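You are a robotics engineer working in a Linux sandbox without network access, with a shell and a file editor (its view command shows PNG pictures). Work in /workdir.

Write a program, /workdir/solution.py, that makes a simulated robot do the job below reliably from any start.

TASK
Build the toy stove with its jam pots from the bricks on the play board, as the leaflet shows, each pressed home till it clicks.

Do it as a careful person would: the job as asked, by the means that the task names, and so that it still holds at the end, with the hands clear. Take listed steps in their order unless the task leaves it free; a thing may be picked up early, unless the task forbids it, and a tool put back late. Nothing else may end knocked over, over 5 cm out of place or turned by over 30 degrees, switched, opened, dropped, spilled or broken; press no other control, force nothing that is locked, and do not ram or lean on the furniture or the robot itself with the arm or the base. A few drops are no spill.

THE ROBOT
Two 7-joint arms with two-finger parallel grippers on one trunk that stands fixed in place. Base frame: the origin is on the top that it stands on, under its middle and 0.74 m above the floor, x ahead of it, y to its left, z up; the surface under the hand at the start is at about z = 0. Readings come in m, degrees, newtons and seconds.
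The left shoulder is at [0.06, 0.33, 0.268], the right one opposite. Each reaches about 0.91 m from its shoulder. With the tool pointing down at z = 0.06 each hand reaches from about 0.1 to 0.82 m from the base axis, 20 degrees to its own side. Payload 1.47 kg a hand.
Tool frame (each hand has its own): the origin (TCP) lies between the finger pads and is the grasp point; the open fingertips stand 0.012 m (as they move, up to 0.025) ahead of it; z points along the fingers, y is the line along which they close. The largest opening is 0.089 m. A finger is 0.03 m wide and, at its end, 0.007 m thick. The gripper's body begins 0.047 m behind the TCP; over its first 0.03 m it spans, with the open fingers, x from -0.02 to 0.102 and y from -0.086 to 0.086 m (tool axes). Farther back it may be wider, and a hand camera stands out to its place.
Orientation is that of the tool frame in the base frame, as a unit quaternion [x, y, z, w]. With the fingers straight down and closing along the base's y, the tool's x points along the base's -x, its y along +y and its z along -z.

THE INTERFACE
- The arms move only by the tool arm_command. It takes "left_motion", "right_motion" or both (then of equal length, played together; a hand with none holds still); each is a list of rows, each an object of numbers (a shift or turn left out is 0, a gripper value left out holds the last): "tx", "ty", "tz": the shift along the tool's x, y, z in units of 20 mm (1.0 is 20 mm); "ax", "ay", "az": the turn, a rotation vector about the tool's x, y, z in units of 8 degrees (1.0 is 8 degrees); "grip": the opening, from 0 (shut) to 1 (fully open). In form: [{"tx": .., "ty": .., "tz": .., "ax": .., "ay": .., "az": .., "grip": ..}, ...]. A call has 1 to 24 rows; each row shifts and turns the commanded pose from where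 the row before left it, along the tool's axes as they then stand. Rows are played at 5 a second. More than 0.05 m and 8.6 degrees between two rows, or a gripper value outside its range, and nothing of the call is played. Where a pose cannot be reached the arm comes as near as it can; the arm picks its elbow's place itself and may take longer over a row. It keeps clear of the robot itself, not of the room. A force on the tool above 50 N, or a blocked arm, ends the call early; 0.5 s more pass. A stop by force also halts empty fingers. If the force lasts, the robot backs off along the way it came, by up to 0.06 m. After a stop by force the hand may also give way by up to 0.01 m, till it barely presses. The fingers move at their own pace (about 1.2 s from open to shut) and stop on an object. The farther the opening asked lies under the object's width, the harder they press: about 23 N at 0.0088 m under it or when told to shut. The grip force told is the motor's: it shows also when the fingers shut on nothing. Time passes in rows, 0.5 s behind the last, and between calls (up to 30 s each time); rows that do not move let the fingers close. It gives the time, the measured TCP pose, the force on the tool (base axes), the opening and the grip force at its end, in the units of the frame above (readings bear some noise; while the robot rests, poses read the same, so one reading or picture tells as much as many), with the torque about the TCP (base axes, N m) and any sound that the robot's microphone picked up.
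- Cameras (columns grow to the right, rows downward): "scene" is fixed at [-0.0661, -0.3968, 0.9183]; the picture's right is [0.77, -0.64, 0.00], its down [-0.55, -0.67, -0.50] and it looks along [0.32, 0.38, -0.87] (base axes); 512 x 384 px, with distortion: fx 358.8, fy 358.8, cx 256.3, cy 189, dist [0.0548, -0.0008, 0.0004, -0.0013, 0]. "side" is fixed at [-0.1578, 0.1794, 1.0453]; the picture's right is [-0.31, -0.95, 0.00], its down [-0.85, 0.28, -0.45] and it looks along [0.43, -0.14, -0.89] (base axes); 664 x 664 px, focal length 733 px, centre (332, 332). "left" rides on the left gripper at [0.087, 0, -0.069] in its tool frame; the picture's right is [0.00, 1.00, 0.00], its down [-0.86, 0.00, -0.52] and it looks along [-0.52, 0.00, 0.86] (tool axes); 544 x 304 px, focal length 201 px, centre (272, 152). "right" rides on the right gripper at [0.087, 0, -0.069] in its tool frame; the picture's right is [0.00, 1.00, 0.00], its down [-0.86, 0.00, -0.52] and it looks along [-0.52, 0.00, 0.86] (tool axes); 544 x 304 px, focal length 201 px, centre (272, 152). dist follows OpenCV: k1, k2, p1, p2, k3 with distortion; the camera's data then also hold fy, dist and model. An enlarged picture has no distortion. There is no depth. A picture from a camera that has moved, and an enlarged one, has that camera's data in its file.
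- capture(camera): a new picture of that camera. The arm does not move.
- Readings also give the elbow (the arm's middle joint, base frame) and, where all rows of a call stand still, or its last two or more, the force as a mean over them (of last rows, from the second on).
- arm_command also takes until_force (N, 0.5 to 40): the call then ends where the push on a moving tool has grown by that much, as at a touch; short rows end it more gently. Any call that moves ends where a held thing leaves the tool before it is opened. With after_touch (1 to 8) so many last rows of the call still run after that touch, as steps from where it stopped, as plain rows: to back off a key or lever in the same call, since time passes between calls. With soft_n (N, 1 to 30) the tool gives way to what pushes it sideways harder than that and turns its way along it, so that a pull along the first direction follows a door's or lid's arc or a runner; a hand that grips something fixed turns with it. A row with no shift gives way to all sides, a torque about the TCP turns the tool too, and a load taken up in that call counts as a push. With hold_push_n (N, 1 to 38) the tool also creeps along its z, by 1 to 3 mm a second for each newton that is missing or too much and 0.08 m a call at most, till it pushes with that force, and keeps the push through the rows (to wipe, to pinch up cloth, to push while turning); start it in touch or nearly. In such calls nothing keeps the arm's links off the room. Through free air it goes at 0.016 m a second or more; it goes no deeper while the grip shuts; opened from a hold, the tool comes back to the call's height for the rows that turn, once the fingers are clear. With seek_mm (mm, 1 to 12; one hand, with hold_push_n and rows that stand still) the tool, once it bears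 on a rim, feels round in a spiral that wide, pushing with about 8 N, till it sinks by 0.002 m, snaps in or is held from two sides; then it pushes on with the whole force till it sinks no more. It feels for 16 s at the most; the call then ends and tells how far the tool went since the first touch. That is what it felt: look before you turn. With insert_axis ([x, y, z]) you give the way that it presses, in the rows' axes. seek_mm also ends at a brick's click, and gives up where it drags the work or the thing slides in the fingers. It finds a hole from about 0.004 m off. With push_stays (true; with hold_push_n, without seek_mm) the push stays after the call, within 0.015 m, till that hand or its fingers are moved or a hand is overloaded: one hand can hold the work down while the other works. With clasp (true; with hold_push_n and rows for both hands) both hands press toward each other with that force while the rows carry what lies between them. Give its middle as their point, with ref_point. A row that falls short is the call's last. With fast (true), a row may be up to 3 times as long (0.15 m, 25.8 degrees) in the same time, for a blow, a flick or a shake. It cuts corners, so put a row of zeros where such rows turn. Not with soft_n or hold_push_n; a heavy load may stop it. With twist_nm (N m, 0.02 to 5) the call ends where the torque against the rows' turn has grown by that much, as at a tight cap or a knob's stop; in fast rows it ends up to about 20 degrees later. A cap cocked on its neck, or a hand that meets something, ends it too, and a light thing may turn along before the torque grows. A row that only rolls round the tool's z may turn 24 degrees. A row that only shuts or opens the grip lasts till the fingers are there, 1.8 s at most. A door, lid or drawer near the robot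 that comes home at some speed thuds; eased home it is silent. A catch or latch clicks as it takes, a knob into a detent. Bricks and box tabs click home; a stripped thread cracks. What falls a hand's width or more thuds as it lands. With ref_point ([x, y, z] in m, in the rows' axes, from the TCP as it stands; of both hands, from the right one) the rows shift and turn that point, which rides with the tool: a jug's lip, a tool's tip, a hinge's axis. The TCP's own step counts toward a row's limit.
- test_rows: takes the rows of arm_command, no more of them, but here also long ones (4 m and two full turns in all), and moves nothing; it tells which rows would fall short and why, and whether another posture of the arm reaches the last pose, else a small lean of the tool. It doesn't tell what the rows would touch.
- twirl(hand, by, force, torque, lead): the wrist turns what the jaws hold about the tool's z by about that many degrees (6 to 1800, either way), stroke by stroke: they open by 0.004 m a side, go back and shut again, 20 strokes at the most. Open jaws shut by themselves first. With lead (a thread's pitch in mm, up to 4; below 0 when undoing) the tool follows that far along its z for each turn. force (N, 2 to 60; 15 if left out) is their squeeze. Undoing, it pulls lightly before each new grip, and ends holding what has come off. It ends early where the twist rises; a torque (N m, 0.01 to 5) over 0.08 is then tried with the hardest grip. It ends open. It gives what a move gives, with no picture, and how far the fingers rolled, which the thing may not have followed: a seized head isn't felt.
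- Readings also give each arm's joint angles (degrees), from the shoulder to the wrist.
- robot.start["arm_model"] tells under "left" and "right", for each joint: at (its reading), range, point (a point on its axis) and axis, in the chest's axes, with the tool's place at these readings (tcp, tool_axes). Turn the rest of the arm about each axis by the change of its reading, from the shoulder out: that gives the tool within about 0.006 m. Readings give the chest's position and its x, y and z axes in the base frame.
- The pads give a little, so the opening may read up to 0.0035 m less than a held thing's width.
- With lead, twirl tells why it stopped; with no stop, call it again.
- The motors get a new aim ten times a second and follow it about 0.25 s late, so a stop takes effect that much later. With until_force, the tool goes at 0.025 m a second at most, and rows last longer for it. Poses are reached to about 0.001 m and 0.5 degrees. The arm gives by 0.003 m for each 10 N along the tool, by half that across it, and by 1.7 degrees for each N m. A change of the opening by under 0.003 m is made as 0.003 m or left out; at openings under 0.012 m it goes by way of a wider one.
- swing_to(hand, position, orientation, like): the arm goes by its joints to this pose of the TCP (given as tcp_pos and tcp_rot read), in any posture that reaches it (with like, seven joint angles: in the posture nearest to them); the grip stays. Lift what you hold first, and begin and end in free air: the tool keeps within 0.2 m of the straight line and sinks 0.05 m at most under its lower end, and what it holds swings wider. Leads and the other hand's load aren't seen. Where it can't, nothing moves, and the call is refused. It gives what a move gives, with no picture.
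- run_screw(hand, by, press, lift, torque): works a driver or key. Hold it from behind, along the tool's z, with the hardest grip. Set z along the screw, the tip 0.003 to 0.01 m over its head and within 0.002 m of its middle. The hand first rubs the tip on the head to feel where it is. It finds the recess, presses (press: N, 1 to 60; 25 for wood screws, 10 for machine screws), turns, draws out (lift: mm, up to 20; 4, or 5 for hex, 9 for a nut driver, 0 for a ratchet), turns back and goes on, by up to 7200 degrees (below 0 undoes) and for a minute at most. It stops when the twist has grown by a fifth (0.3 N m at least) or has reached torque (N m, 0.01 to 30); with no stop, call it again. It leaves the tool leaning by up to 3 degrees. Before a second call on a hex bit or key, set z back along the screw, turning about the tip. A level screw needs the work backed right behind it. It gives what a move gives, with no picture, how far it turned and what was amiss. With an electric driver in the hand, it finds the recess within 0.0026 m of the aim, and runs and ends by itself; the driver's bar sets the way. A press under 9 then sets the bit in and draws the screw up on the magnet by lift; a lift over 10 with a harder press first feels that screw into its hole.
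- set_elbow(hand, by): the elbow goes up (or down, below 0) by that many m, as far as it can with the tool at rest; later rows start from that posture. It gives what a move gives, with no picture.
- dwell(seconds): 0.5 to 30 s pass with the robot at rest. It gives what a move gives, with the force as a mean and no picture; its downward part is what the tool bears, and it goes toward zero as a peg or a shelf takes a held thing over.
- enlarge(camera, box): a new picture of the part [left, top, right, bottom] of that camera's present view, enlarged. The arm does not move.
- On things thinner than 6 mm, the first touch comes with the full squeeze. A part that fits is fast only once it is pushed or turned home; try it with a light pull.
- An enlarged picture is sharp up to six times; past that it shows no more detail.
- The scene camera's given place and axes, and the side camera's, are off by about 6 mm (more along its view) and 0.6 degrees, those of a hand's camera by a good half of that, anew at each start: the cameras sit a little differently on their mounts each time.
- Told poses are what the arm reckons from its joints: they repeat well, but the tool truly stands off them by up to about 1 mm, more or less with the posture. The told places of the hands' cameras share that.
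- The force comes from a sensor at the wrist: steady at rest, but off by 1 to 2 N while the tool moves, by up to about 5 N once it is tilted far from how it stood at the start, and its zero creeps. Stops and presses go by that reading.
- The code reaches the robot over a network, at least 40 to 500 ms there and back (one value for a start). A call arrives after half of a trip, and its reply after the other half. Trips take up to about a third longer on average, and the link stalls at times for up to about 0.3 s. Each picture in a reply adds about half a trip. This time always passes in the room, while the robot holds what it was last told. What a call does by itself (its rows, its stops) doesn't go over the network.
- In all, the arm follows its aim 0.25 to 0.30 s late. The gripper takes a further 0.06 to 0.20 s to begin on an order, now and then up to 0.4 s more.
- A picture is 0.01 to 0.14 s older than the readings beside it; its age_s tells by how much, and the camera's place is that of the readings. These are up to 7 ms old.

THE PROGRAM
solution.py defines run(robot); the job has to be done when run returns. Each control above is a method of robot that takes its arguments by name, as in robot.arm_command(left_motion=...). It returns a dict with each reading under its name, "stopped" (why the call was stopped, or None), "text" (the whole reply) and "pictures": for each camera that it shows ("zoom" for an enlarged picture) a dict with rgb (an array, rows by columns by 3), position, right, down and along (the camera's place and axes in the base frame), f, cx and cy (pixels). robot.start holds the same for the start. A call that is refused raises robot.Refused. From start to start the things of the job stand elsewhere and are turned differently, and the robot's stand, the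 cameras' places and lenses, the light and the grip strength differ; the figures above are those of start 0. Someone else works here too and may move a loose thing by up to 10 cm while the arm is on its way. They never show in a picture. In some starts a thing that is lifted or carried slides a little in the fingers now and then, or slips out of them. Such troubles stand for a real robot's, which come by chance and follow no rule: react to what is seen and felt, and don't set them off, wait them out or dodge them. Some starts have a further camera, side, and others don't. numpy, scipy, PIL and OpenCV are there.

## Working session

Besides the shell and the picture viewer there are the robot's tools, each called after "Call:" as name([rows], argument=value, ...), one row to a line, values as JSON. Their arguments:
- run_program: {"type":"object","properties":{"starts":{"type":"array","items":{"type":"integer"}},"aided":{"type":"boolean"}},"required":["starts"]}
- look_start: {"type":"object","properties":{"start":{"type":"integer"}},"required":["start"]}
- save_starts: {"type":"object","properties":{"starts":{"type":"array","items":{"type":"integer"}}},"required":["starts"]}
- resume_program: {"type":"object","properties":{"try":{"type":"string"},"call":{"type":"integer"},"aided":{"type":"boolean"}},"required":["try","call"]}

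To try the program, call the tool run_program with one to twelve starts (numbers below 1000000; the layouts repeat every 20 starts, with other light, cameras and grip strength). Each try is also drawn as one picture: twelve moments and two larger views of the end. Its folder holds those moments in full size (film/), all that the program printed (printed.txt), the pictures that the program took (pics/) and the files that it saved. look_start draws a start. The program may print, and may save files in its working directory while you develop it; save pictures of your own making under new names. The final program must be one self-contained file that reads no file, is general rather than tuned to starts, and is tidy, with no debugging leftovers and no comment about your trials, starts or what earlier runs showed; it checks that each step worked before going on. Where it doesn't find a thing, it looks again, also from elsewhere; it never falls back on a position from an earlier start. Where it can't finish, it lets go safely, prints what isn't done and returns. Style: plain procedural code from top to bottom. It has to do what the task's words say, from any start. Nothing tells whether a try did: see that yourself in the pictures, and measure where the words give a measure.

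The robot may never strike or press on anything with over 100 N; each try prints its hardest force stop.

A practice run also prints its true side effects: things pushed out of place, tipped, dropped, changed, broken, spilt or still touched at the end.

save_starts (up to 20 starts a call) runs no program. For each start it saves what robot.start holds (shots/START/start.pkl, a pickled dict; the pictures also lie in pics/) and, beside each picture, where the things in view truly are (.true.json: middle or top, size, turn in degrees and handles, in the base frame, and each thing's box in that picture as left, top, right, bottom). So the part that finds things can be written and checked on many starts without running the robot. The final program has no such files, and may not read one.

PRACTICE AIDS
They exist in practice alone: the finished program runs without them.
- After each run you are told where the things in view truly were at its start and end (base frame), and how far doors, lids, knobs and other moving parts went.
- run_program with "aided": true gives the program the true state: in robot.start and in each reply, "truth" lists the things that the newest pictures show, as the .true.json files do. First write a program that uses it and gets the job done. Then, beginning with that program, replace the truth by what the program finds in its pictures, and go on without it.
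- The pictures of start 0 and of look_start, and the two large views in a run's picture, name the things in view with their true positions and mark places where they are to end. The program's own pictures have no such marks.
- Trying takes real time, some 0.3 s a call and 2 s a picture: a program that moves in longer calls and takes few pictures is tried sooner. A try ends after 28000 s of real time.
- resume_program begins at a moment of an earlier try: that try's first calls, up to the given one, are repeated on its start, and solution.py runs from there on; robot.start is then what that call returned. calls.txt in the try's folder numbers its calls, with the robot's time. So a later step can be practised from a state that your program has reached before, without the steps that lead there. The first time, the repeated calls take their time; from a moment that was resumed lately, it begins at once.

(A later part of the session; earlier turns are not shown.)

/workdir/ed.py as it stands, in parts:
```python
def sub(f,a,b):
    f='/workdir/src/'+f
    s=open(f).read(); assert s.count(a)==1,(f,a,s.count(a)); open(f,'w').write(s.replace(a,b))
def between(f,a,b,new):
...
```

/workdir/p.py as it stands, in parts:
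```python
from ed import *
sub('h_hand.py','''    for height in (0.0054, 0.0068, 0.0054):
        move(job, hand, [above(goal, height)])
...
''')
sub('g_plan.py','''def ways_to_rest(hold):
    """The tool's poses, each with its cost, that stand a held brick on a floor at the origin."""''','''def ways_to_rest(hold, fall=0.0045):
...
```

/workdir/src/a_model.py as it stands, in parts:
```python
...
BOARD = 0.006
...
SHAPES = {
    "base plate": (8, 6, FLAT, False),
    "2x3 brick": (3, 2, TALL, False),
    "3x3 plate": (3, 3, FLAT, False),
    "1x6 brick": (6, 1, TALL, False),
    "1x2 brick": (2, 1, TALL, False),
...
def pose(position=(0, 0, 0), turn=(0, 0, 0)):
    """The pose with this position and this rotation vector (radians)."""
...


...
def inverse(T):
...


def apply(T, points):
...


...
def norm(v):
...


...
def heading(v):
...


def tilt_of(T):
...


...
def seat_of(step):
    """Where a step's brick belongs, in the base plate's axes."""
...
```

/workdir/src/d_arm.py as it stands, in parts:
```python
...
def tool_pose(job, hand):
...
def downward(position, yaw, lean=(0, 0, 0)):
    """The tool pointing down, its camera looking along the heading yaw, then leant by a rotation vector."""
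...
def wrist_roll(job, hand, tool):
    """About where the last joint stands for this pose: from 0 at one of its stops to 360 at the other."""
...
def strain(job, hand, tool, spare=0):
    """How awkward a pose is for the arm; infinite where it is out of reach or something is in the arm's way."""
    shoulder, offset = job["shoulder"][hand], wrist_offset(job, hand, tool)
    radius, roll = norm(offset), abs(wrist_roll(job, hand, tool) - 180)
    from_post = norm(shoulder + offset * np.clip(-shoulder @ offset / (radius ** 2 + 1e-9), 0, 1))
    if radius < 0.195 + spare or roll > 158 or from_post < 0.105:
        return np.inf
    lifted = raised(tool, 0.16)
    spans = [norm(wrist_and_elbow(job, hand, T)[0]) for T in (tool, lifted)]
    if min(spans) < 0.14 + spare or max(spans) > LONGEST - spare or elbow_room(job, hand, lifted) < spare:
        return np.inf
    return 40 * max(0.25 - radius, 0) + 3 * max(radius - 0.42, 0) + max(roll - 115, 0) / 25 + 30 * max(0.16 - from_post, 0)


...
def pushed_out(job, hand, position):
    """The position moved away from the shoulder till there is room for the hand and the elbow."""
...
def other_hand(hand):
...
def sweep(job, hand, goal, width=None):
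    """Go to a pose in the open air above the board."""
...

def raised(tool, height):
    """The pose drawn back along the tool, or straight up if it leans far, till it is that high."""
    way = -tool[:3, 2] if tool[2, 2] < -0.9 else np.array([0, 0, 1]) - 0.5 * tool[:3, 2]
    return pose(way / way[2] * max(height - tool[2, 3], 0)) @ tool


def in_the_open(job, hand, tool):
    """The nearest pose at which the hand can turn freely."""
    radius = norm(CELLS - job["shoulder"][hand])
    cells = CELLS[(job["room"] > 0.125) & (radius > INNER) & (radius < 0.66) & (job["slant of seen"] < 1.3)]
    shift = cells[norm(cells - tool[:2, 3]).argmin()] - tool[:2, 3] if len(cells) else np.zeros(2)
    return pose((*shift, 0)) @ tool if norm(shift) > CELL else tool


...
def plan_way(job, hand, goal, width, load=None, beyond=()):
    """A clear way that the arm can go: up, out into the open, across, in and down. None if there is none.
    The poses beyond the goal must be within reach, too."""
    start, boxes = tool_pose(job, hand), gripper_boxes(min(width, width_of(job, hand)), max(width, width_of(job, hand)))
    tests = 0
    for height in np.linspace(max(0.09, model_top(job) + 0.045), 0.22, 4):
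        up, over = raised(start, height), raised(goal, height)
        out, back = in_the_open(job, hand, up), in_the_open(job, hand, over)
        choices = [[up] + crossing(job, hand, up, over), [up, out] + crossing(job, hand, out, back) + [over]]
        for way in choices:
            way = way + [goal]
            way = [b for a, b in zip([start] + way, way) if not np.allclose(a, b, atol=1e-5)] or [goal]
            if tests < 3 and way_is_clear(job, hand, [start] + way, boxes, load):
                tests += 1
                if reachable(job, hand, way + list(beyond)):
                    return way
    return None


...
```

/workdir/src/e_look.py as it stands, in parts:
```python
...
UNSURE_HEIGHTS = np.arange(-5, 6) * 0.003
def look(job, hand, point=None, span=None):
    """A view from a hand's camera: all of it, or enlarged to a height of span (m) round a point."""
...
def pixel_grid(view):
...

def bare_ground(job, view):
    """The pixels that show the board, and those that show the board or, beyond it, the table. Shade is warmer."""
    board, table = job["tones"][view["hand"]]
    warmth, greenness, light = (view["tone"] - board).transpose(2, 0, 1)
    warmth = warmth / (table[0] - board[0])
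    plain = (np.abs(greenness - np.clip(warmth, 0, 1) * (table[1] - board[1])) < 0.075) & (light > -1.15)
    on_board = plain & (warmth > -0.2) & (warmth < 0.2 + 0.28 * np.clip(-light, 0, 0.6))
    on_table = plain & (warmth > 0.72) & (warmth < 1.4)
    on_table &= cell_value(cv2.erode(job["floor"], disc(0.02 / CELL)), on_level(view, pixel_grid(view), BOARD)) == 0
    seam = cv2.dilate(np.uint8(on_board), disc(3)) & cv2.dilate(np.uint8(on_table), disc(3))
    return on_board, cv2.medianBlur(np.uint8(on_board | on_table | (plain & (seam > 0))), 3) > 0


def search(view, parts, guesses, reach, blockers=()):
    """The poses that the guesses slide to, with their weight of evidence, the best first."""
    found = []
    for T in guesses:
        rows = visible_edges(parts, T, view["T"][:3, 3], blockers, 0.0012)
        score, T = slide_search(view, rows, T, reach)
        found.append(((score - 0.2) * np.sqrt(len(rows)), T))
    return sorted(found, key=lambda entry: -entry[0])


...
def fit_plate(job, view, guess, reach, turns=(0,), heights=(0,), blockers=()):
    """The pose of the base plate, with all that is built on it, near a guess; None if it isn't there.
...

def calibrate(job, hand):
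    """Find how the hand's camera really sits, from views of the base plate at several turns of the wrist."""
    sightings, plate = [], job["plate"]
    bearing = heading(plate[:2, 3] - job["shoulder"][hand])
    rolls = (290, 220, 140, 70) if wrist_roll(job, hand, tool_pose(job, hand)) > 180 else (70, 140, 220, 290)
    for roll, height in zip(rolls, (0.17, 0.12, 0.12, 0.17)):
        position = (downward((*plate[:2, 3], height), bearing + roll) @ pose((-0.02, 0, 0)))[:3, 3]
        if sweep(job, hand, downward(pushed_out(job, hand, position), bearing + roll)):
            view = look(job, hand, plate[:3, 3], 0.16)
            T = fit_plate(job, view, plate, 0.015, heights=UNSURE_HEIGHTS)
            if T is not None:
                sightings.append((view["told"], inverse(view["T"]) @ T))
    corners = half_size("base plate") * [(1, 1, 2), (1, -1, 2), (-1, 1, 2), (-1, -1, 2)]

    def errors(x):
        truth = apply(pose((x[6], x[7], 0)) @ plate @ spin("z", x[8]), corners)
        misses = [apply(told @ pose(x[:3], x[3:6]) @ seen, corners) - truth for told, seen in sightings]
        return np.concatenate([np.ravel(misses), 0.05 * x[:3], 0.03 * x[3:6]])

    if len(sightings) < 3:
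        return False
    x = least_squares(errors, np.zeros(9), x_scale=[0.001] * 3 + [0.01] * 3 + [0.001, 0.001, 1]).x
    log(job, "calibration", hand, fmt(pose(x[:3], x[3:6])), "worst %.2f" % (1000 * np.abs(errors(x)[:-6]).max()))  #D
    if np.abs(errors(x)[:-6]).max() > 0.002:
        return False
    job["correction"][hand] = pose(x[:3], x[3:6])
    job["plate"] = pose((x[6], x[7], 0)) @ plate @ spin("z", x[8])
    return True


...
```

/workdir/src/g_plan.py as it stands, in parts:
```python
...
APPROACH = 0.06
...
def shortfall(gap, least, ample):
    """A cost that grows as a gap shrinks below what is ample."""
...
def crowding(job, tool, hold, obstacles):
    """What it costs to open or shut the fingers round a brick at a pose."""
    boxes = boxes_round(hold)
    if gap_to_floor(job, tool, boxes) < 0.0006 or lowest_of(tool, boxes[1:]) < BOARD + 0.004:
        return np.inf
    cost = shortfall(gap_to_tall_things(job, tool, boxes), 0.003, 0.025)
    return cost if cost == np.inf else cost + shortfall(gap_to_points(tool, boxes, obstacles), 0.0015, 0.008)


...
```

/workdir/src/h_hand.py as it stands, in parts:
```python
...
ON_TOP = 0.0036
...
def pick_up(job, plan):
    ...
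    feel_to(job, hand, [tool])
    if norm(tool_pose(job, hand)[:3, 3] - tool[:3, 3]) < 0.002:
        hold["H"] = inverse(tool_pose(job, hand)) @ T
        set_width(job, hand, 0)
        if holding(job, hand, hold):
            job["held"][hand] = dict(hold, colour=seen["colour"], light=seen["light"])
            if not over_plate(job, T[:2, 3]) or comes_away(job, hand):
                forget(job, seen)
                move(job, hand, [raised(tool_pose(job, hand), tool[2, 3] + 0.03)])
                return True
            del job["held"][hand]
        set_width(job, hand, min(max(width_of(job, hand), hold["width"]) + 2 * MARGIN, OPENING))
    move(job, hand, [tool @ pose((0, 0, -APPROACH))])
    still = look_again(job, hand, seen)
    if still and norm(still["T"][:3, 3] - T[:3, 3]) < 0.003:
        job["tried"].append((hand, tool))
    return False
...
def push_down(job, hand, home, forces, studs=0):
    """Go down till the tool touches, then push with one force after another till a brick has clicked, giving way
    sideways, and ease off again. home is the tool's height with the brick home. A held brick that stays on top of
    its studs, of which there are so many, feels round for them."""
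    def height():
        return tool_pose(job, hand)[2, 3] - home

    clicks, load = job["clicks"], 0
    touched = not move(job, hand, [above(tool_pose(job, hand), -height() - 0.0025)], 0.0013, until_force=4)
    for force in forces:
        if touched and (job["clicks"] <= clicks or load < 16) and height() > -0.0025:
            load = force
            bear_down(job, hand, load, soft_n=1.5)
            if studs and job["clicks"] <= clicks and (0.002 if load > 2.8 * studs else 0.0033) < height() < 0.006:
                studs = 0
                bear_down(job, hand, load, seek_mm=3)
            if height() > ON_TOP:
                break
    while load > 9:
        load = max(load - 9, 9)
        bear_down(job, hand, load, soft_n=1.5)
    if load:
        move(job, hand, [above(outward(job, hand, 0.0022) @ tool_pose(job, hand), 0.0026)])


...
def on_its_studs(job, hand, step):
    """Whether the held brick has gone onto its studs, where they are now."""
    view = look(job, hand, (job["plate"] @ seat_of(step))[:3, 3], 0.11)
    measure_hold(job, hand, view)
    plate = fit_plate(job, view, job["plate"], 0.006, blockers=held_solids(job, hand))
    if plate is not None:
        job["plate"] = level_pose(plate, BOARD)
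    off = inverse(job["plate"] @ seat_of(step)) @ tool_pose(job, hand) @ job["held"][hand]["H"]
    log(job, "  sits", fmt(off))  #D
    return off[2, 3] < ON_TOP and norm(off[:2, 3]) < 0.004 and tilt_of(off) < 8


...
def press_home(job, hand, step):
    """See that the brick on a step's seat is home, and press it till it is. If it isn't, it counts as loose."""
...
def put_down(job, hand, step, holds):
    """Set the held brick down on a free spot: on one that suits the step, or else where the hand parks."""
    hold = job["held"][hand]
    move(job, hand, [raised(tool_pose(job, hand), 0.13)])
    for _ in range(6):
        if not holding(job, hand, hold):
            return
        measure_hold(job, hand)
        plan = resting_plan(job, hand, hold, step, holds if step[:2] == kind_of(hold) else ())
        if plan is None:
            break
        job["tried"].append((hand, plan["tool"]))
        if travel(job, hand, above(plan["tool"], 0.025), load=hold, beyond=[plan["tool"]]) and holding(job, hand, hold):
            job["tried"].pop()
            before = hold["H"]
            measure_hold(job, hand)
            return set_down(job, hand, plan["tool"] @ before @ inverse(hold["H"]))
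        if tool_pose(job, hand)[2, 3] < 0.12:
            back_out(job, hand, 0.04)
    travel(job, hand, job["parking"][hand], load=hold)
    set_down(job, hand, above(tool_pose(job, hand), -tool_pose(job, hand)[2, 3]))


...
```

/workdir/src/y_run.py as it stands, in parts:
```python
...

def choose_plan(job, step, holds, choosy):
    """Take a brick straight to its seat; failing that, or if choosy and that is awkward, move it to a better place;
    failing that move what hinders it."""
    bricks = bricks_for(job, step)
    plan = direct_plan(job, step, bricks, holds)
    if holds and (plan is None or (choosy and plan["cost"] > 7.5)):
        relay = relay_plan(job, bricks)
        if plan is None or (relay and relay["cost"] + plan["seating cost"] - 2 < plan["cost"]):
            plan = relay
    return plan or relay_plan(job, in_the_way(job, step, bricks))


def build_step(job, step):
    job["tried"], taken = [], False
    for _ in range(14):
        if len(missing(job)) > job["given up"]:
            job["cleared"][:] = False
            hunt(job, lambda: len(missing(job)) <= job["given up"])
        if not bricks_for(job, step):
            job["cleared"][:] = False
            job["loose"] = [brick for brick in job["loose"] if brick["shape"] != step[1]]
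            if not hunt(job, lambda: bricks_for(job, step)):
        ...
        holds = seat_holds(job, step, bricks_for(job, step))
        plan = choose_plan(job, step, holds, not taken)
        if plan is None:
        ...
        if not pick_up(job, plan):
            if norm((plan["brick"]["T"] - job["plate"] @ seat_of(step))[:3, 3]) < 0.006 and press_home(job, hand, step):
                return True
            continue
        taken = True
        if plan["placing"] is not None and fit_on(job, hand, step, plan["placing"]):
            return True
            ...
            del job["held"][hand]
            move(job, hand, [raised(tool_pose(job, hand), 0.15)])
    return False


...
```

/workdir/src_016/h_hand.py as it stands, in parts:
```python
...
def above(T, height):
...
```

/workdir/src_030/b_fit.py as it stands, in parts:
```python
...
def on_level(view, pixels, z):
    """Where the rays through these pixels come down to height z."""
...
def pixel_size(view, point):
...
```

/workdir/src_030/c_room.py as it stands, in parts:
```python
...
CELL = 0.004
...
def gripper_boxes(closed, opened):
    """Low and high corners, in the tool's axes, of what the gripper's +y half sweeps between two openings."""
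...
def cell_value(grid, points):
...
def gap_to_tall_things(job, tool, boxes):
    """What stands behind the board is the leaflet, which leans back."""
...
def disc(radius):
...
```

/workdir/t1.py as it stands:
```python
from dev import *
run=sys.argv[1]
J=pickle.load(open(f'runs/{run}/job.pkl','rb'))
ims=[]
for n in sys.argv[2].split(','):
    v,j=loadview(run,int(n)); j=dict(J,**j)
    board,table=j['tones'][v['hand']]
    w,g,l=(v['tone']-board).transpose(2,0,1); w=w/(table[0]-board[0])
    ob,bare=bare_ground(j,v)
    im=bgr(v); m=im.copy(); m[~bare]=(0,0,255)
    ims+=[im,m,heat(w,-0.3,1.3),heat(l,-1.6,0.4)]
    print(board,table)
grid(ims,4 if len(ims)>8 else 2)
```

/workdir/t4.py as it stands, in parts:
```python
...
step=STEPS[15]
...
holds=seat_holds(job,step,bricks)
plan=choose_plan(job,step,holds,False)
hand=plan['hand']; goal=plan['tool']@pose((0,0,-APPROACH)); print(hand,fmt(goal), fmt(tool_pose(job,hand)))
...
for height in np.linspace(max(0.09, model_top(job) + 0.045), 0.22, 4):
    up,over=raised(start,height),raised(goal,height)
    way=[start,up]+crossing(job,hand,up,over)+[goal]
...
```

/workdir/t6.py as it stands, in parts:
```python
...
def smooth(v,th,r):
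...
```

```bash
cd /workdir; cp -r src src_033; cat > /tmp/e.py <<'E'
import sys; sys.path.insert(0,'/workdir')
from ed import *
between('e_look.py','def bare_ground(','def search(','''def smooth_areas(view):
    """The pixels of all even areas that are wider than the gaps between a brick's studs."""
    light = view["tone"][..., 2]
    even = np.abs(light - cv2.GaussianBlur(light, (0, 0), 3)) < 0.03
    radius = 0.008 / pixel_size(view, on_level(view, view["size"] / 2, BOARD))
    cores = cv2.distanceTransform(np.uint8(even), cv2.DIST_L2, 3) > radius
    return cv2.distanceTransform(np.uint8(~cores), cv2.DIST_L2, 3) < radius + 2


def bare_ground(job, view):
    """The pixels that show the board, and those that show the board or, beyond it, the table.
    In shade the board has the tone of a grey brick, but it is smooth."""
    board, table = job["tones"][view["hand"]]
    warmth, greenness, light = (view["tone"] - board).transpose(2, 0, 1)
    warmth = warmth / (table[0] - board[0])
    plain = (np.abs(greenness - np.clip(warmth, 0, 1) * (table[1] - board[1])) < 0.075) & (light > -1.15)
    warmest = 0.2 + np.clip(-light, 0, 0.6) * np.where(smooth_areas(view), 0.28, -0.1)
    on_board = plain & (warmth > -0.2) & (warmth < warmest)
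    on_table = plain & (warmth > 0.72) & (warmth < 1.4)
    on_table &= cell_value(cv2.erode(job["floor"], disc(0.02 / CELL)), on_level(view, pixel_grid(view), BOARD)) == 0
    seam = cv2.dilate(np.uint8(on_board), disc(3)) & cv2.dilate(np.uint8(on_table), disc(3))
    return on_board, cv2.medianBlur(np.uint8(on_board | on_table | (plain & (seam > 0))), 3) > 0


''')
between('e_look.py','def calibrate(','    corners = half_size','''def calibration_poses(job, hand, roll, height):
    """Poses over the base plate with the wrist at this roll, each farther from the other arm's shoulder."""
    middle = job["plate"][:2, 3]
    away = middle - job["shoulder"][other_hand(hand)]
    for room in (0.26, 0.3, 0.34):
        place = middle + away * max(room / norm(away) - 1, 0)
        yaw = heading(place - job["shoulder"][hand]) + roll
        yield downward(pushed_out(job, hand, apply(downward((*place, height), yaw), (-0.02, 0, 0))), yaw)


def calibrate(job, hand):
    """Find how the hand's camera really sits, from views of the base plate at several turns of the wrist."""
    sightings, plate = [], job["plate"]
    rolls = (290, 220, 140, 70) if wrist_roll(job, hand, tool_pose(job, hand)) > 180 else (70, 140, 220, 290)
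    for roll, height in zip(rolls, (0.17, 0.12, 0.12, 0.17)):
        if any(sweep(job, hand, tool) for tool in calibration_poses(job, hand, roll, height)):
            view = look(job, hand, plate[:3, 3], 0.16)
            T = fit_plate(job, view, plate, 0.015, heights=UNSURE_HEIGHTS)
            if T is not None:
                sightings.append((view["told"], inverse(view["T"]) @ T))
''')
sub('d_arm.py','''    lifted = raised(tool, 0.16)''','''    lifted = drawn_back(tool, 0.16)''')
between('d_arm.py','def raised(','def in_the_open(','''def drawn_back(tool, height):
    """The pose drawn back along the tool, or more steeply if it leans far, till it is that high."""
    way = -tool[:3, 2] if tool[2, 2] < -0.9 else np.array([0, 0, 1]) - 0.5 * tool[:3, 2]
    return pose(way / way[2] * max(height - tool[2, 3], 0)) @ tool


def raised(job, tool, height):
    """The pose drawn back till it is that high, or lifted straight up where a tall thing stands behind it."""
    options, boxes = (drawn_back(tool, height), above(tool, max(height - tool[2, 3], 0))), gripper_boxes(0, 0.04)
    return max(options, key=lambda option: min(gap_to_tall_things(job, option, boxes), 0.025))


''')
sub('d_arm.py','raised(start, height), raised(goal, height)','raised(job, start, height), raised(job, goal, height)')
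sub('h_hand.py','raised(tool_pose(job, hand), tool[2, 3] + 0.03)','raised(job, tool_pose(job, hand), tool[2, 3] + 0.03)')
sub('h_hand.py','raised(tool_pose(job, hand), 0.13)','raised(job, tool_pose(job, hand), 0.13)')
sub('y_run.py','raised(tool_pose(job, hand), 0.15)','raised(job, tool_pose(job, hand), 0.15)')
sub('g_plan.py','''    cost = shortfall(gap_to_tall_things(job, tool, boxes), 0.003, 0.025)
''','''    cost = shortfall(min(gap_to_tall_things(job, T, boxes) for T in (tool, tool @ pose((0, 0, -APPROACH)))), 0.003, 0.025)
''')
sub('h_hand.py','''            if studs and job["clicks"] <= clicks and (0.002 if load > 2.8 * studs else 0.0033) < height() < 0.006:
''','''            stuck = 0 if studs == 1 else 0.0033 if load < 3 * studs else 0.0027
            if studs and job["clicks"] <= clicks and stuck < height() < 0.006:
''')
sub('h_hand.py','''    """Whether the held brick has gone onto its studs, where they are now."""
''','''    """Whether the held brick is seen to have gone onto its studs, where they are now. The fingers hide too much of
    the smallest brick to tell."""
''')
sub('h_hand.py','''    return off[2, 3] < ON_TOP and norm(off[:2, 3]) < 0.004 and tilt_of(off) < 8
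''','''    return off[2, 3] < ON_TOP and norm(off[:2, 3]) < 0.004 and tilt_of(off) < 8 and SHAPES[step[1]][0] > 1
''')
sub('y_run.py','''    """Take a brick straight to its seat; failing that, or if choosy and that is awkward, move it to a better place;
    failing that move what hinders it."""''','''    """Take a brick straight to its seat; failing that, or if that costs more than is bearable, move it to a better
    place; failing that move what hinders it."""''')
sub('y_run.py','def choose_plan(job, step, holds, choosy):','def choose_plan(job, step, holds, bearable):')
sub('y_run.py','(plan is None or (choosy and plan["cost"] > 7.5))','(plan is None or plan["cost"] > bearable)')
sub('y_run.py','''    job["tried"], taken = [], False
    for _ in range(14):''','''    job["tried"], bearable = [], 7.5
    for _ in range(20):''')
sub('y_run.py','choose_plan(job, step, holds, not taken)','choose_plan(job, step, holds, bearable)')
sub('y_run.py','''            if norm((plan["brick"]["T"] - job["plate"] @ seat_of(step))[:3, 3]) < 0.006 and press_home(job, hand, step):
                return True
            continue
        taken = True
''','''            off = inverse(job["plate"] @ seat_of(step)) @ plan["brick"]["T"]
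            if norm(off[:3, 3]) < 0.006 and tilt_of(off) < 8 and press_home(job, hand, step):
                return True
            continue
        bearable += 3
''')
E
python3 /tmp/e.py; ./build.sh; sed -i 's/choose_plan(job,step,holds,False)/choose_plan(job,step,holds,10.5)/; s/raised(start,height),raised(goal,height)/raised(job,start,height),raised(job,goal,height)/' t4.py; python3 t4.py | head -8; grep -n "choose_plan\|raised(" simplan.py; python3 t1.py 033_start42 118,119; cp v/a.png v/b.png; python3 t1.py 033_start33 112,94,70
```

```text
2291 solution.py
['[234.61 102.7   16.21] rv [ 16.74  -7.97 -33.72]']
left [208.66  79.5  105.38] rv [-164.52   10.23  -91.15] [234.9 102.9 166.1] rv [179.92  -0.41 -90.16]
0.15125 tall [119, 119, 100, 68, 41, 20, 20, 20, 20, 20]
   pts [20, 20, 20, 20, 20, 20, 20, 20, 16, 16]
   other [63, 63, 59, 58, 60, 65, 70, 75, 81, 87]
0.17416666666666666 tall [119, 119, 100, 68, 41, 20, 20, 20, 20, 20, 20]
   pts [20, 20, 20, 20, 20, 20, 20, 20, 20, 17, 16]
   other [63, 62, 57, 55, 55, 59, 62, 67, 73, 80, 87]
15:            plan=choose_plan(job,step,holds,k==0)
[-0.19342995  0.02396441  4.8040533 ] [0.34491062 0.06358337 4.9392576 ]
[-0.19342995  0.02396441  4.8040533 ] [0.34491062 0.06358337 4.9392576 ]
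[-0.1437614   0.02879071  5.0447555 ] [0.41955566 0.07724619 4.9495068 ]
[-0.1437614   0.02879071  5.0447555 ] [0.41955566 0.07724619 4.9495068 ]
[-0.1437614   0.02879071  5.0447555 ] [0.41955566 0.07724619 4.9495068 ]
```

View /workdir/v/b.png

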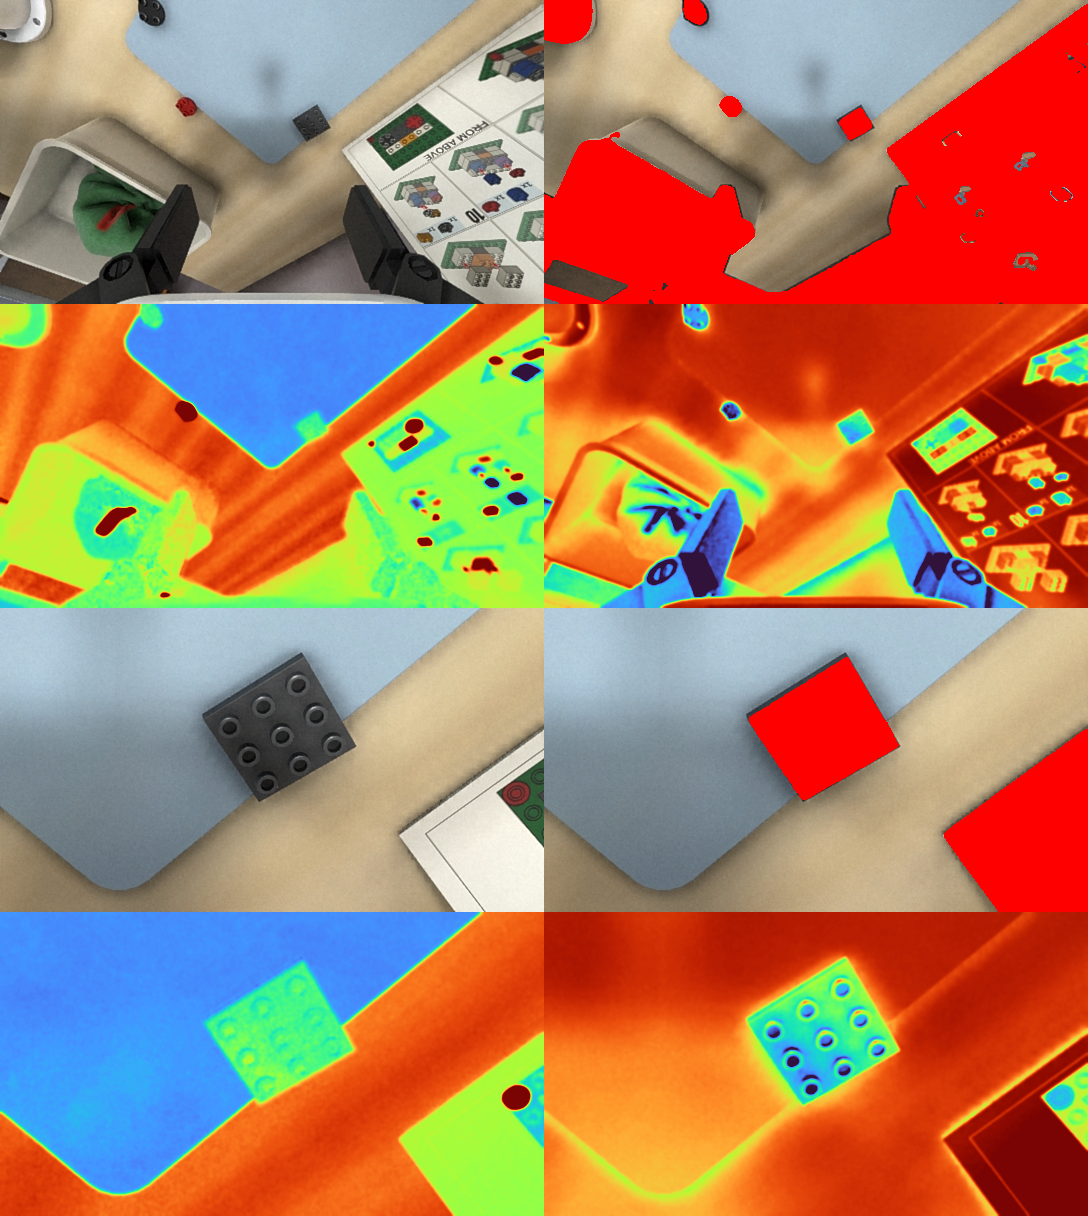

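Call:
run_program(starts=[51,71,42,43])

```text
start 51: the program ran to its end; ended at 982 s after 703 calls; force stops 0; side effects: none; picture: runs/034_start51/film.png
truly, at the start (base frame, m): green base plate middle [0.228, 0.209, 0.011], turned -88.0 degrees; black two-by-three brick middle [0.224, 0.615, 0.012], turned -169.0 degrees; white two-by-three brick middle [0.463, 0.49, 0.015], turned 101.0 degrees; white two-by-three brick middle [0.239, 0.35, 0.018], turned -101.0 degrees; orange two-by-three brick middle [0.399, 0.252, 0.018], turned 75.0 degrees; white two-by-three brick middle [0.393, 0.143, 0.018], turned -121.0 degrees; white two-by-three brick middle [0.458, 0.412, 0.016], turned 176.0 degrees; dark grey three-by-three building plate middle [0.407, -0.064, 0.011], turned -145.0 degrees; dark grey three-by-three building plate middle [0.079, 0.131, 0.005], turned -87.0 degrees; white one-by-six brick middle [0.253, 0.063, 0.018], turned 75.0 degrees; purple round brick middle [0.111, -0.087, 0.012], turned -111.0 degrees; blue round brick middle [0.312, 0.479, 0.018], turned -39.0 degrees; red round plate middle [0.192, -0.122, 0.011], turned -23.0 degrees; blue round brick middle [0.34, 0.558, 0.015], turned 7.0 degrees; yellow one-by-two brick middle [0.17, 0.406, 0.018], turned -167.0 degrees; black round plate middle [0.158, -0.011, 0.011], turned 169.0 degrees
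truly, at the end (base frame, m): green base plate middle [0.225, 0.208, 0.011], turned -88.0 degrees; black two-by-three brick middle [0.217, 0.208, 0.024], turned -178.0 degrees; white two-by-three brick middle [0.218, 0.176, 0.024], turned -178.0 degrees; white two-by-three brick middle [0.216, 0.24, 0.043], turned 2.0 degrees; orange two-by-three brick middle [0.217, 0.208, 0.043], turned 2.0 degrees; white two-by-three brick middle [0.216, 0.24, 0.024], turned -178.0 degrees; white two-by-three brick middle [0.218, 0.176, 0.043], turned 2.0 degrees; dark grey three-by-three building plate middle [0.216, 0.232, 0.056], turned 2.0 degrees; dark grey three-by-three building plate middle [0.218, 0.184, 0.056], turned -178.0 degrees; white one-by-six brick middle [0.233, 0.209, 0.069], turned 92.0 degrees; purple round brick middle [0.208, 0.24, 0.069], turned -88.0 degrees; blue round brick middle [0.21, 0.176, 0.069], turned -178.0 degrees; red round plate middle [0.208, 0.24, 0.082], turned -178.0 degrees; blue round brick middle [0.21, 0.176, 0.088], turned -88.0 degrees; yellow one-by-two brick middle [0.233, 0.208, 0.088], turned 92.0 degrees; black round plate middle [0.21, 0.176, 0.101], turned -178.0 degrees

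start 71: the program ran to its end; ended at 971 s after 660 calls; force stops 0; side effects: none; picture: runs/034_start71/film.png
truly, at the start (base frame, m): green base plate middle [0.228, 0.209, 0.011], turned -88.0 degrees; black two-by-three brick middle [0.224, 0.615, 0.012], turned -169.0 degrees; white two-by-three brick middle [0.463, 0.49, 0.015], turned 101.0 degrees; white two-by-three brick middle [0.239, 0.35, 0.018], turned -101.0 degrees; orange two-by-three brick middle [0.399, 0.252, 0.018], turned 75.0 degrees; white two-by-three brick middle [0.393, 0.143, 0.018], turned -121.0 degrees; white two-by-three brick middle [0.458, 0.412, 0.016], turned 176.0 degrees; dark grey three-by-three building plate middle [0.407, -0.064, 0.011], turned -145.0 degrees; dark grey three-by-three building plate middle [0.079, 0.131, 0.005], turned -87.0 degrees; white one-by-six brick middle [0.253, 0.063, 0.018], turned 75.0 degrees; purple round brick middle [0.111, -0.087, 0.012], turned -111.0 degrees; blue round brick middle [0.312, 0.479, 0.018], turned -39.0 degrees; red round plate middle [0.192, -0.122, 0.011], turned -23.0 degrees; blue round brick middle [0.34, 0.558, 0.015], turned 7.0 degrees; yellow one-by-two brick middle [0.17, 0.406, 0.018], turned -167.0 degrees; black round plate middle [0.158, -0.011, 0.011], turned 169.0 degrees
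truly, at the end (base frame, m): green base plate middle [0.226, 0.209, 0.011], turned -89.0 degrees; black two-by-three brick middle [0.218, 0.209, 0.024], turned -179.0 degrees; white two-by-three brick middle [0.219, 0.177, 0.024], turned 1.0 degrees; white two-by-three brick middle [0.218, 0.241, 0.043], turned 1.0 degrees; orange two-by-three brick middle [0.218, 0.209, 0.043], turned 1.0 degrees; white two-by-three brick middle [0.218, 0.241, 0.024], turned -179.0 degrees; white two-by-three brick middle [0.219, 0.177, 0.043], turned 0.0 degrees; dark grey three-by-three building plate middle [0.218, 0.233, 0.056], turned 1.0 degrees; dark grey three-by-three building plate middle [0.219, 0.185, 0.056], turned 0.0 degrees; white one-by-six brick middle [0.235, 0.209, 0.069], turned 91.0 degrees; purple round brick middle [0.21, 0.241, 0.069], turned -89.0 degrees; blue round brick middle [0.211, 0.177, 0.069], turned -180.0 degrees; red round plate middle [0.21, 0.241, 0.082], turned -180.0 degrees; blue round brick middle [0.211, 0.177, 0.088], turned -89.0 degrees; yellow one-by-two brick middle [0.235, 0.209, 0.088], turned 91.0 degrees; black round plate middle [0.211, 0.177, 0.101], turned -179.0 degrees

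start 42: the program ran to its end; ended at 1115 s after 575 calls; force stops 0; side effects: none; picture: runs/034_start42/film.png
truly, at the start (base frame, m): green base plate middle [0.278, 0.059, 0.011], turned -88.0 degrees; black two-by-three brick middle [0.193, 0.243, 0.016], turned 78.0 degrees; white two-by-three brick middle [0.418, 0.033, 0.018], turned -31.0 degrees; white two-by-three brick middle [0.373, 0.495, 0.012], turned 146.0 degrees; orange two-by-three brick middle [0.391, 0.178, 0.018], turned -164.0 degrees; white two-by-three brick middle [0.514, 0.226, 0.016], turned 149.0 degrees; white two-by-three brick middle [0.28, 0.314, 0.018], turned 144.0 degrees; dark grey three-by-three building plate middle [0.482, -0.166, 0.011], turned 170.0 degrees; dark grey three-by-three building plate middle [0.116, -0.116, 0.005], turned 126.0 degrees; white one-by-six brick middle [0.174, -0.015, 0.012], turned -90.0 degrees; purple round brick middle [0.128, -0.026, 0.012], turned 109.0 degrees; blue round brick middle [0.376, 0.417, 0.012], turned -46.0 degrees; red round plate middle [0.317, -0.292, 0.009], turned 165.0 degrees; blue round brick middle [0.188, 0.425, 0.012], turned 76.0 degrees; yellow one-by-two brick middle [0.573, 0.392, 0.012], turned 4.0 degrees; black round plate middle [0.215, -0.214, 0.011], turned 121.0 degrees
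truly, at the end (base frame, m): green base plate middle [0.277, 0.062, 0.011], turned -87.0 degrees; black two-by-three brick middle [0.269, 0.061, 0.024], turned 3.0 degrees; white two-by-three brick middle [0.271, 0.029, 0.024], turned -177.0 degrees; white two-by-three brick middle [0.268, 0.093, 0.024], turned 3.0 degrees; orange two-by-three brick middle [0.269, 0.061, 0.043], turned -177.0 degrees; white two-by-three brick middle [0.271, 0.029, 0.043], turned -177.0 degrees; white two-by-three brick middle [0.268, 0.093, 0.043], turned 3.0 degrees; dark grey three-by-three building plate middle [0.268, 0.085, 0.056], turned -177.0 degrees; dark grey three-by-three building plate middle [0.27, 0.037, 0.056], turned -177.0 degrees; white one-by-six brick middle [0.285, 0.062, 0.069], turned -87.0 degrees; purple round brick middle [0.26, 0.093, 0.069], turned -87.0 degrees; blue round brick middle [0.263, 0.029, 0.069], turned -177.0 degrees; red round plate middle [0.26, 0.093, 0.082], turned -88.0 degrees; blue round brick middle [0.263, 0.029, 0.088], turned 93.0 degrees; yellow one-by-two brick middle [0.285, 0.062, 0.088], turned -87.0 degrees; black round plate middle [0.263, 0.029, 0.101], turned 93.0 degrees

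start 43: the program ran to its end; ended at 966 s after 387 calls; force stops 0; side effects: none; picture: runs/034_start43/film.png
truly, at the start (base frame, m): green base plate middle [0.278, 0.159, 0.011], turned -88.0 degrees; black two-by-three brick middle [0.201, 0.369, 0.018], turned 167.0 degrees; white two-by-three brick middle [0.269, 0.53, 0.012], turned 111.0 degrees; white two-by-three brick middle [0.246, 0.259, 0.018], turned 4.0 degrees; orange two-by-three brick middle [0.385, 0.074, 0.018], turned -51.0 degrees; white two-by-three brick middle [0.429, 0.161, 0.018], turned 72.0 degrees; white two-by-three brick middle [0.371, 0.538, 0.012], turned 15.0 degrees; dark grey three-by-three building plate middle [0.448, -0.213, 0.005], turned 163.0 degrees; dark grey three-by-three building plate middle [0.223, -0.022, 0.011], turned -129.0 degrees; white one-by-six brick middle [0.095, 0.008, 0.012], turned 55.0 degrees; purple round brick middle [0.219, -0.171, 0.018], turned 175.0 degrees; blue round brick middle [0.449, 0.497, 0.018], turned 105.0 degrees; red round plate middle [0.278, -0.187, 0.01], turned 180.0 degrees; yellow one-by-two brick middle [0.364, 0.381, 0.018], turned 30.0 degrees; black round plate middle [0.068, -0.113, 0.005], turned 72.0 degrees; red round brick middle [0.496, 0.472, 0.018], turned 39.0 degrees
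truly, at the end (base frame, m): green base plate middle [0.277, 0.16, 0.011], turned -89.0 degrees; black two-by-three brick middle [0.269, 0.16, 0.024], turned 1.0 degrees; white two-by-three brick middle [0.27, 0.128, 0.024], turned 1.0 degrees; white two-by-three brick middle [0.246, 0.259, 0.018], turned 4.0 degrees; orange two-by-three brick middle [0.385, 0.074, 0.018], turned -51.0 degrees; white two-by-three brick middle [0.269, 0.192, 0.024], turned 1.0 degrees; white two-by-three brick middle [0.371, 0.538, 0.012], turned 15.0 degrees; dark grey three-by-three building plate middle [0.448, -0.213, 0.005], turned 163.0 degrees; dark grey three-by-three building plate middle [0.223, -0.022, 0.011], turned -129.0 degrees; white one-by-six brick middle [0.095, 0.008, 0.012], turned 55.0 degrees; purple round brick middle [0.219, -0.171, 0.018], turned 175.0 degrees; blue round brick middle [0.449, 0.497, 0.018], turned 105.0 degrees; red round plate middle [0.278, -0.187, 0.01], turned 179.0 degrees; blue round brick middle [0.08, 0.419, 0.012], turned 107.0 degrees; yellow one-by-two brick middle [0.364, 0.381, 0.018], turned 30.0 degrees; black round plate middle [0.068, -0.113, 0.005], turned 72.0 degrees
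Not built in: orange 2x3 brick
Not built in: white 2x3 brick
Not built in: white 2x3 brick
Not built in: grey 3x3 plate
Not built in: grey 3x3 plate
Not built in: white 1x6 brick
Not built in: purple round brick
Not built in: blue round brick
Not built in: red round plate
Not built in: blue round brick
Not built in: yellow 1x2 brick
Not built in: black round plate
Not built in: red small round brick
```

```bash
cd /workdir; python3 rep.py 034_start43 034_start51 034_start71 034_start42 | cut -c1-240; grep -n "found\|MISSING" runs/034_start43/log.txt | cut -c1-170 | head -60
```

```text
== 034_start43
 468.8 MISSING [('orange', '2x3 brick')] 17
468.8  1 black 2x3 brick: [l R 4.3] touch@520.7 [l d 2.0] e0.4 click@18 p0.1(q.78)
556.0  2 white 2x3 brick: [l d 2.4] e0.4 click@26 p0.(q.91)
594.5  3 white 2x3 brick: [l d 2.1] e0.1 click@18 p0.2(q.82)
629.9  4 orange 2x3 brick:
== 034_start51
 195.8 MISSING [] 16
195.8  1 black 2x3 brick: [l d 3.7] doubt [l d 3.5] e0.6 click@18 p-0.(q.72)
259.5  2 white 2x3 brick: [r d 5.8] e0.5 click@18 p0.3(q.79)
294.6  3 white 2x3 brick: [l d 4.5] STOP( the held thing left the tool; the commanded @312.3) LOST [l d 7.3] e0.1 click@18 p0.1(q.86)
351.0  4 orange 2x3 brick: [l d 3.6] e0.1 click@22 p0.(q.82)
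381.8  5 white 2x3 brick: [l R 3.7] [r d 6.0] e0.4 click@18 p-0.1(q.77)
440.7  6 white 2x3 brick: [l R 4.7] [l d 3.3] e0.3 click@18 p-0.3(q.84)
500.4  7 grey 3x3 plate: [r d 7.3] e0.2 click@26 p-0.5(q.78)
543.2  8 grey 3x3 plate: [r d 9.9] NOWAY [r d 13.4] short short short NOWAY [l R 8.8] [l d 6.5] e0.3 miss-0.2 sits [-0.5 0.1 0.5] [ 0.1 2.3 -0.1] p0.9(q.76) TIPS click@16 p-0.4(q.81)
627.8  9 white 1x6 brick: [r d 3.8] e0.3 click@18 p0.(q.83)
662.9 10 purple round bri: [r d 5.1] e0.6 click@22 p-0.3(q.66)
699.0 11 blue round bri: [l d 4.1] e0.3 click@13 p-0.4(q.69)
737.4 12 red round pla: [r d 6.1] e0.4 miss0.1 sits [-0.5 -0.2 -0.1] [0.1 0.1 0. ] p0.2(q.73) HEARD(click@792.1) TIPS p-0.1(q.67)
799.1 13 blue round bri: [l d 3.2] e0.1 click@18 p-0.5(q.67)
838.4 14 yellow 1x2 brick: [l R 4.4] [l d 4.4] e0.6 click@13 p0.3(q.80)
888.0 15 black round pla: [r d 4.0] e0.3 click@9 p-0.4(q.67)
929.8 16 red small rou: [l d 5.4] e0.4 HEARD(click@965.0) p0.1(q.82)
== 034_start71
 218.3 MISSING [] 16
218.3  1 black 2x3 brick: [l d 3.7] e0.2 click@18 p-0.(q.75)
256.9  2 white 2x3 brick: [r d 5.7] e0.3 click@18 p0.2(q.87)
295.5  3 white 2x3 brick: [l d 4.3] e0.7 click@18 p0.4(q.89)
339.0  4 orange 2x3 brick: [l d 3.5] e0.2 click@18 p-0.1(q.85)
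379.0  5 white 2x3 brick: [l R 3.7] [r d 5.8] e0.3 click@18 p-0.(q.79)
443.8  6 white 2x3 brick: [l R 4.7] touch@468.5 [l d 3.2] e0.8 click@13 pop+click@18 p-0.1(q.79)
510.5  7 grey 3x3 plate: [r d 7.1] e0.4 click@26 p-0.3(q.76)
558.3  8 grey 3x3 plate: [r d 9.7] NOWAY [r d 13.2] short short e0.1 miss-0.6 sits [0.5 0. 0.3] [ 0.1 2. 179.8] p0.7(q.78) TIPS click@22 p0.(q.84)
618.7  9 white 1x6 brick: [r d 3.4] e0.4 click@18 p0.1(q.88)
648.6 10 purple round bri: [r d 5.0] e0.5 click@13 p-0.4(q.71)
687.7 11 blue round bri: [l d 4.0] e0.2 click@13 p-0.4(q.71)
728.4 12 red round pla: [r d 6.0] e0.3 click@13 p-0.1(q.75)
772.7 13 blue round bri: [l d 3.1] e0.4 click@18 p-0.4(q.70)
813.3 14 yellow 1x2 brick: [l R 4.4] [l d 4.3] e0.2 click@13 p0.1(q.83)
867.2 15 black round pla: [r d 4.0] e0.5 click@22 p-0.4(q.68)
908.8 16 red small rou: [l d 5.4] e0.5 SEEK click@13 p-0.(q.83)
== 034_start42
 214.9 MISSING [] 16
214.9  1 black 2x3 brick: [l R 5.3] doubt [l R 5.0] hold(-2,-0,0|-0,1,-0 q0.72) [l d 2.0] e0.1 click@18 p-0.1(q.67)
334.5  2 white 2x3 brick: [l d 2.4] e0.4 click@18 p0.(q.86)
379.6  3 white 2x3 brick: [l d 2.3] e0.6 click@18 p0.3(q.80)
427.4  4 orange 2x3 brick: [l d 2.0] e0.3 click@18 p-0.2(q.75)
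465.0  5 white 2x3 brick: [l d 3.6] e0.8 click@18 p-0.1(q.82)
515.0  6 white 2x3 brick: [l d 7.1] e0.4 click@18 p0.3(q.76)
555.8  7 grey 3x3 plate: [r d 4.8] e0.2 click@26 p-0.1(q.78)
607.1  8 grey 3x3 plate: [r d 5.6] e0.1 miss2.5 sits [ 0.4 -0. 2.3] [ -0.1 -0.3 -180. ] p2.3(q.81) TIPS click@27 p0.(q.84)
681.6  9 white 1x6 brick: [r d 2.1] e0.2 click@18 p0.(q.86)
722.2 10 purple round bri: [r d 4.1] e0.3 click@13 p-0.3(q.74)
768.1 11 blue round bri: [l d 2.6] e0.2 click@18 p0.3(q.73)
818.5 12 red round pla: [r d 7.2] e0.6 click@13 p-0.4(q.79)
870.8 13 blue round bri: [l R 4.3] [l d 2.0] e0.3 click@18 p-0.2(q.70)
956.2 14 yellow 1x2 brick: [l d 4.4] NOWAY [l d 6.9] e0.3 click@13 p0.2(q.86)
1002.0 15 black round pla: [r d 5.3] e0.6 click@18 p-0.4(q.69)
1051.0 16 red small rou: [l d 3.9] e0.2 HEARD(click@1092.7) p0.1(q.77)
88:  71.0   found white 2x3 brick [245.  259.1   6. ] [0. 0. 4.] raw z 6.6 m 0.84 [ 0.    0.02 -0.02 -0.49]
91:  71.0   found white 2x3 brick [427.9 160.9   6. ] [ 0.   0.  71.7] raw z 4.7 m 0.83 [-0.03 -0.02 -0.03 -0.26]
94:  71.0   found yellow 1x2 brick [363.2 380.9   6. ] [ 0.  0. 30.] raw z 6.4 m 0.88 [ 1.18  2.33  0.28 -0.92]
97:  71.0   found white 2x3 brick [268.6 530.    0. ] [  0.    0.  111.1] raw z 0.3 m 0.82 [-0.02  0.04 -0.02 -0.72]
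100:  71.0   found yellow 1x2 brick [373.5  86.3   6. ] [ 0.   0.  39.5] raw z 5.5 m 0.56 [ 1.32  1.46 -0.02 -0.69]
103:  71.0   found blue round brick [448.4 496.8   6. ] [ 0.   0.  14.7] raw z 3.9 m 0.84 [-1.32 -1.15 -0.09 -1.82]
110:  93.2   found white 2x3 brick [370.5 538.1   0. ] [ 0.   0.  14.4] raw z 0.5 m 0.80 [ 0.04  0.1  -0.03 -0.49]
113:  93.2   found black 2x3 brick [200.4 369.5   6. ] [  0.    0.  166.5] raw z 6.5 m 0.83 [-0.09 -0.08 -0.04 -1.83]
116:  93.2   found blue round brick [ 79.1 419.9   0. ] [ 0.   0.  17.4] raw z -0.2 m 0.80 [-1.24 -0.49 -0.14 -2.11]
119:  93.2   found red small round brick [495.4 472.1   6. ] [ 0.   0.  -1.2] raw z 5.6 m 0.90 [ 1.1   1.71 -0.59 -2.5 ]
188: 154.9   found grey 3x3 plate [223.8 -22.7   6. ] [ 0.  0. 51.] raw z 5.9 m 0.75 [-0.07 -0.05 -0.02 -1.77]
191: 154.9   found white 1x6 brick [95.5  7.1  0. ] [ 0.   0.  55.2] raw z -0.2 m 0.89 [-0.01  0.2  -0.02 -0.65]
194: 154.9   found yellow 1x2 brick [395.2  61.2   6. ] [ 0.   0.  38.7] raw z 7.3 m 0.48 [ 1.91  2.    0.17 -1.32]
197: 154.9   found purple round brick [ 220.2 -171.8    6. ] [ 0.   0.  -4.8] raw z 3.6 m 0.74 [-0.42 -0.37 -0.49 -2.32]
200: 154.9   found red round plate [ 279.2 -185.5    4.4] [16.4 -0.1  0.1] raw z 1.5 m 0.58 [ 1.11  1.28 -0.51 -2.09]
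208: 178.3   found grey 3x3 plate [ 448.4 -212.9    0. ] [ 0.   0.  73.4] raw z -0.2 m 0.86 [-0.06 -0.03 -0.03 -1.78]
211: 178.3   found black round plate [  68.6 -114.2    0. ] [ 0.   0.  72.6] raw z -2.2 m 0.73 [-0.05  0.2  -0.02 -2.88]
266: 262.0   found black round plate [  67.6 -114.1    0. ] [ 0.   0.  72.5] raw z -1.4 m 0.74 [-0.09  0.22 -0.03 -2.99]
290: 354.6   found black round plate [  69.1 -112.9    0. ] [ 0.   0.  72.6] raw z -2.4 m 0.83 [-0.03  0.07 -0.03 -2.95]
317: 468.8 MISSING [('orange', '2x3 brick')] 17
325: 505.5   found black 2x3 brick [200.3 369.1   6. ] [  0.    0.  166.6] raw z 6.2 m 0.83 [-0.1  -0.03 -0.03 -2.57]
342: 523.0   found black 2x3 brick [366.  252.2   6. ] [ 0.   0.  59.7] raw z 5.8 m 0.80 [-0.12  0.01 -0.04 -2.68]
347: 527.1   found black 2x3 brick [365.7 252.4   6. ] [ 0.   0.  59.7] raw z 6.0 m 0.79 [-0.03  0.01 -0.03 -2.59]
385: 559.6   found white 2x3 brick [428.3 161.1   6. ] [ 0.   0.  71.6] raw z 6.2 m 0.80 [ 0.    0.02 -0.02 -0.61]
426: 599.5   found white 2x3 brick [268.8 529.9   0. ] [  0.    0.  110.9] raw z 0.5 m 0.77 [ 0.07  0.17 -0.03 -0.6 ]
466: 637.7   found white 2x3 brick [369.8 538.1   0. ] [ 0.   0.  14.2] raw z -0.8 m 0.84 [-0.02  0.24 -0.03 -0.82]
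473: 645.5   found white 2x3 brick [245.  259.3   6. ] [0.  0.  4.1] raw z 5.9 m 0.79 [-0.02 -0.   -0.02 -0.41]
515: 781.2   found black round plate [  67.8 -113.7    0. ] [ 0.   0.  72.4] raw z -1.3 m 0.73 [-0.07  0.06 -0.03 -2.82]
525: 790.3   found black round plate [  67.5 -114.3    0. ] [ 0.   0.  72.4] raw z -1.4 m 0.72 [-0.08  0.22 -0.03 -2.97]
```

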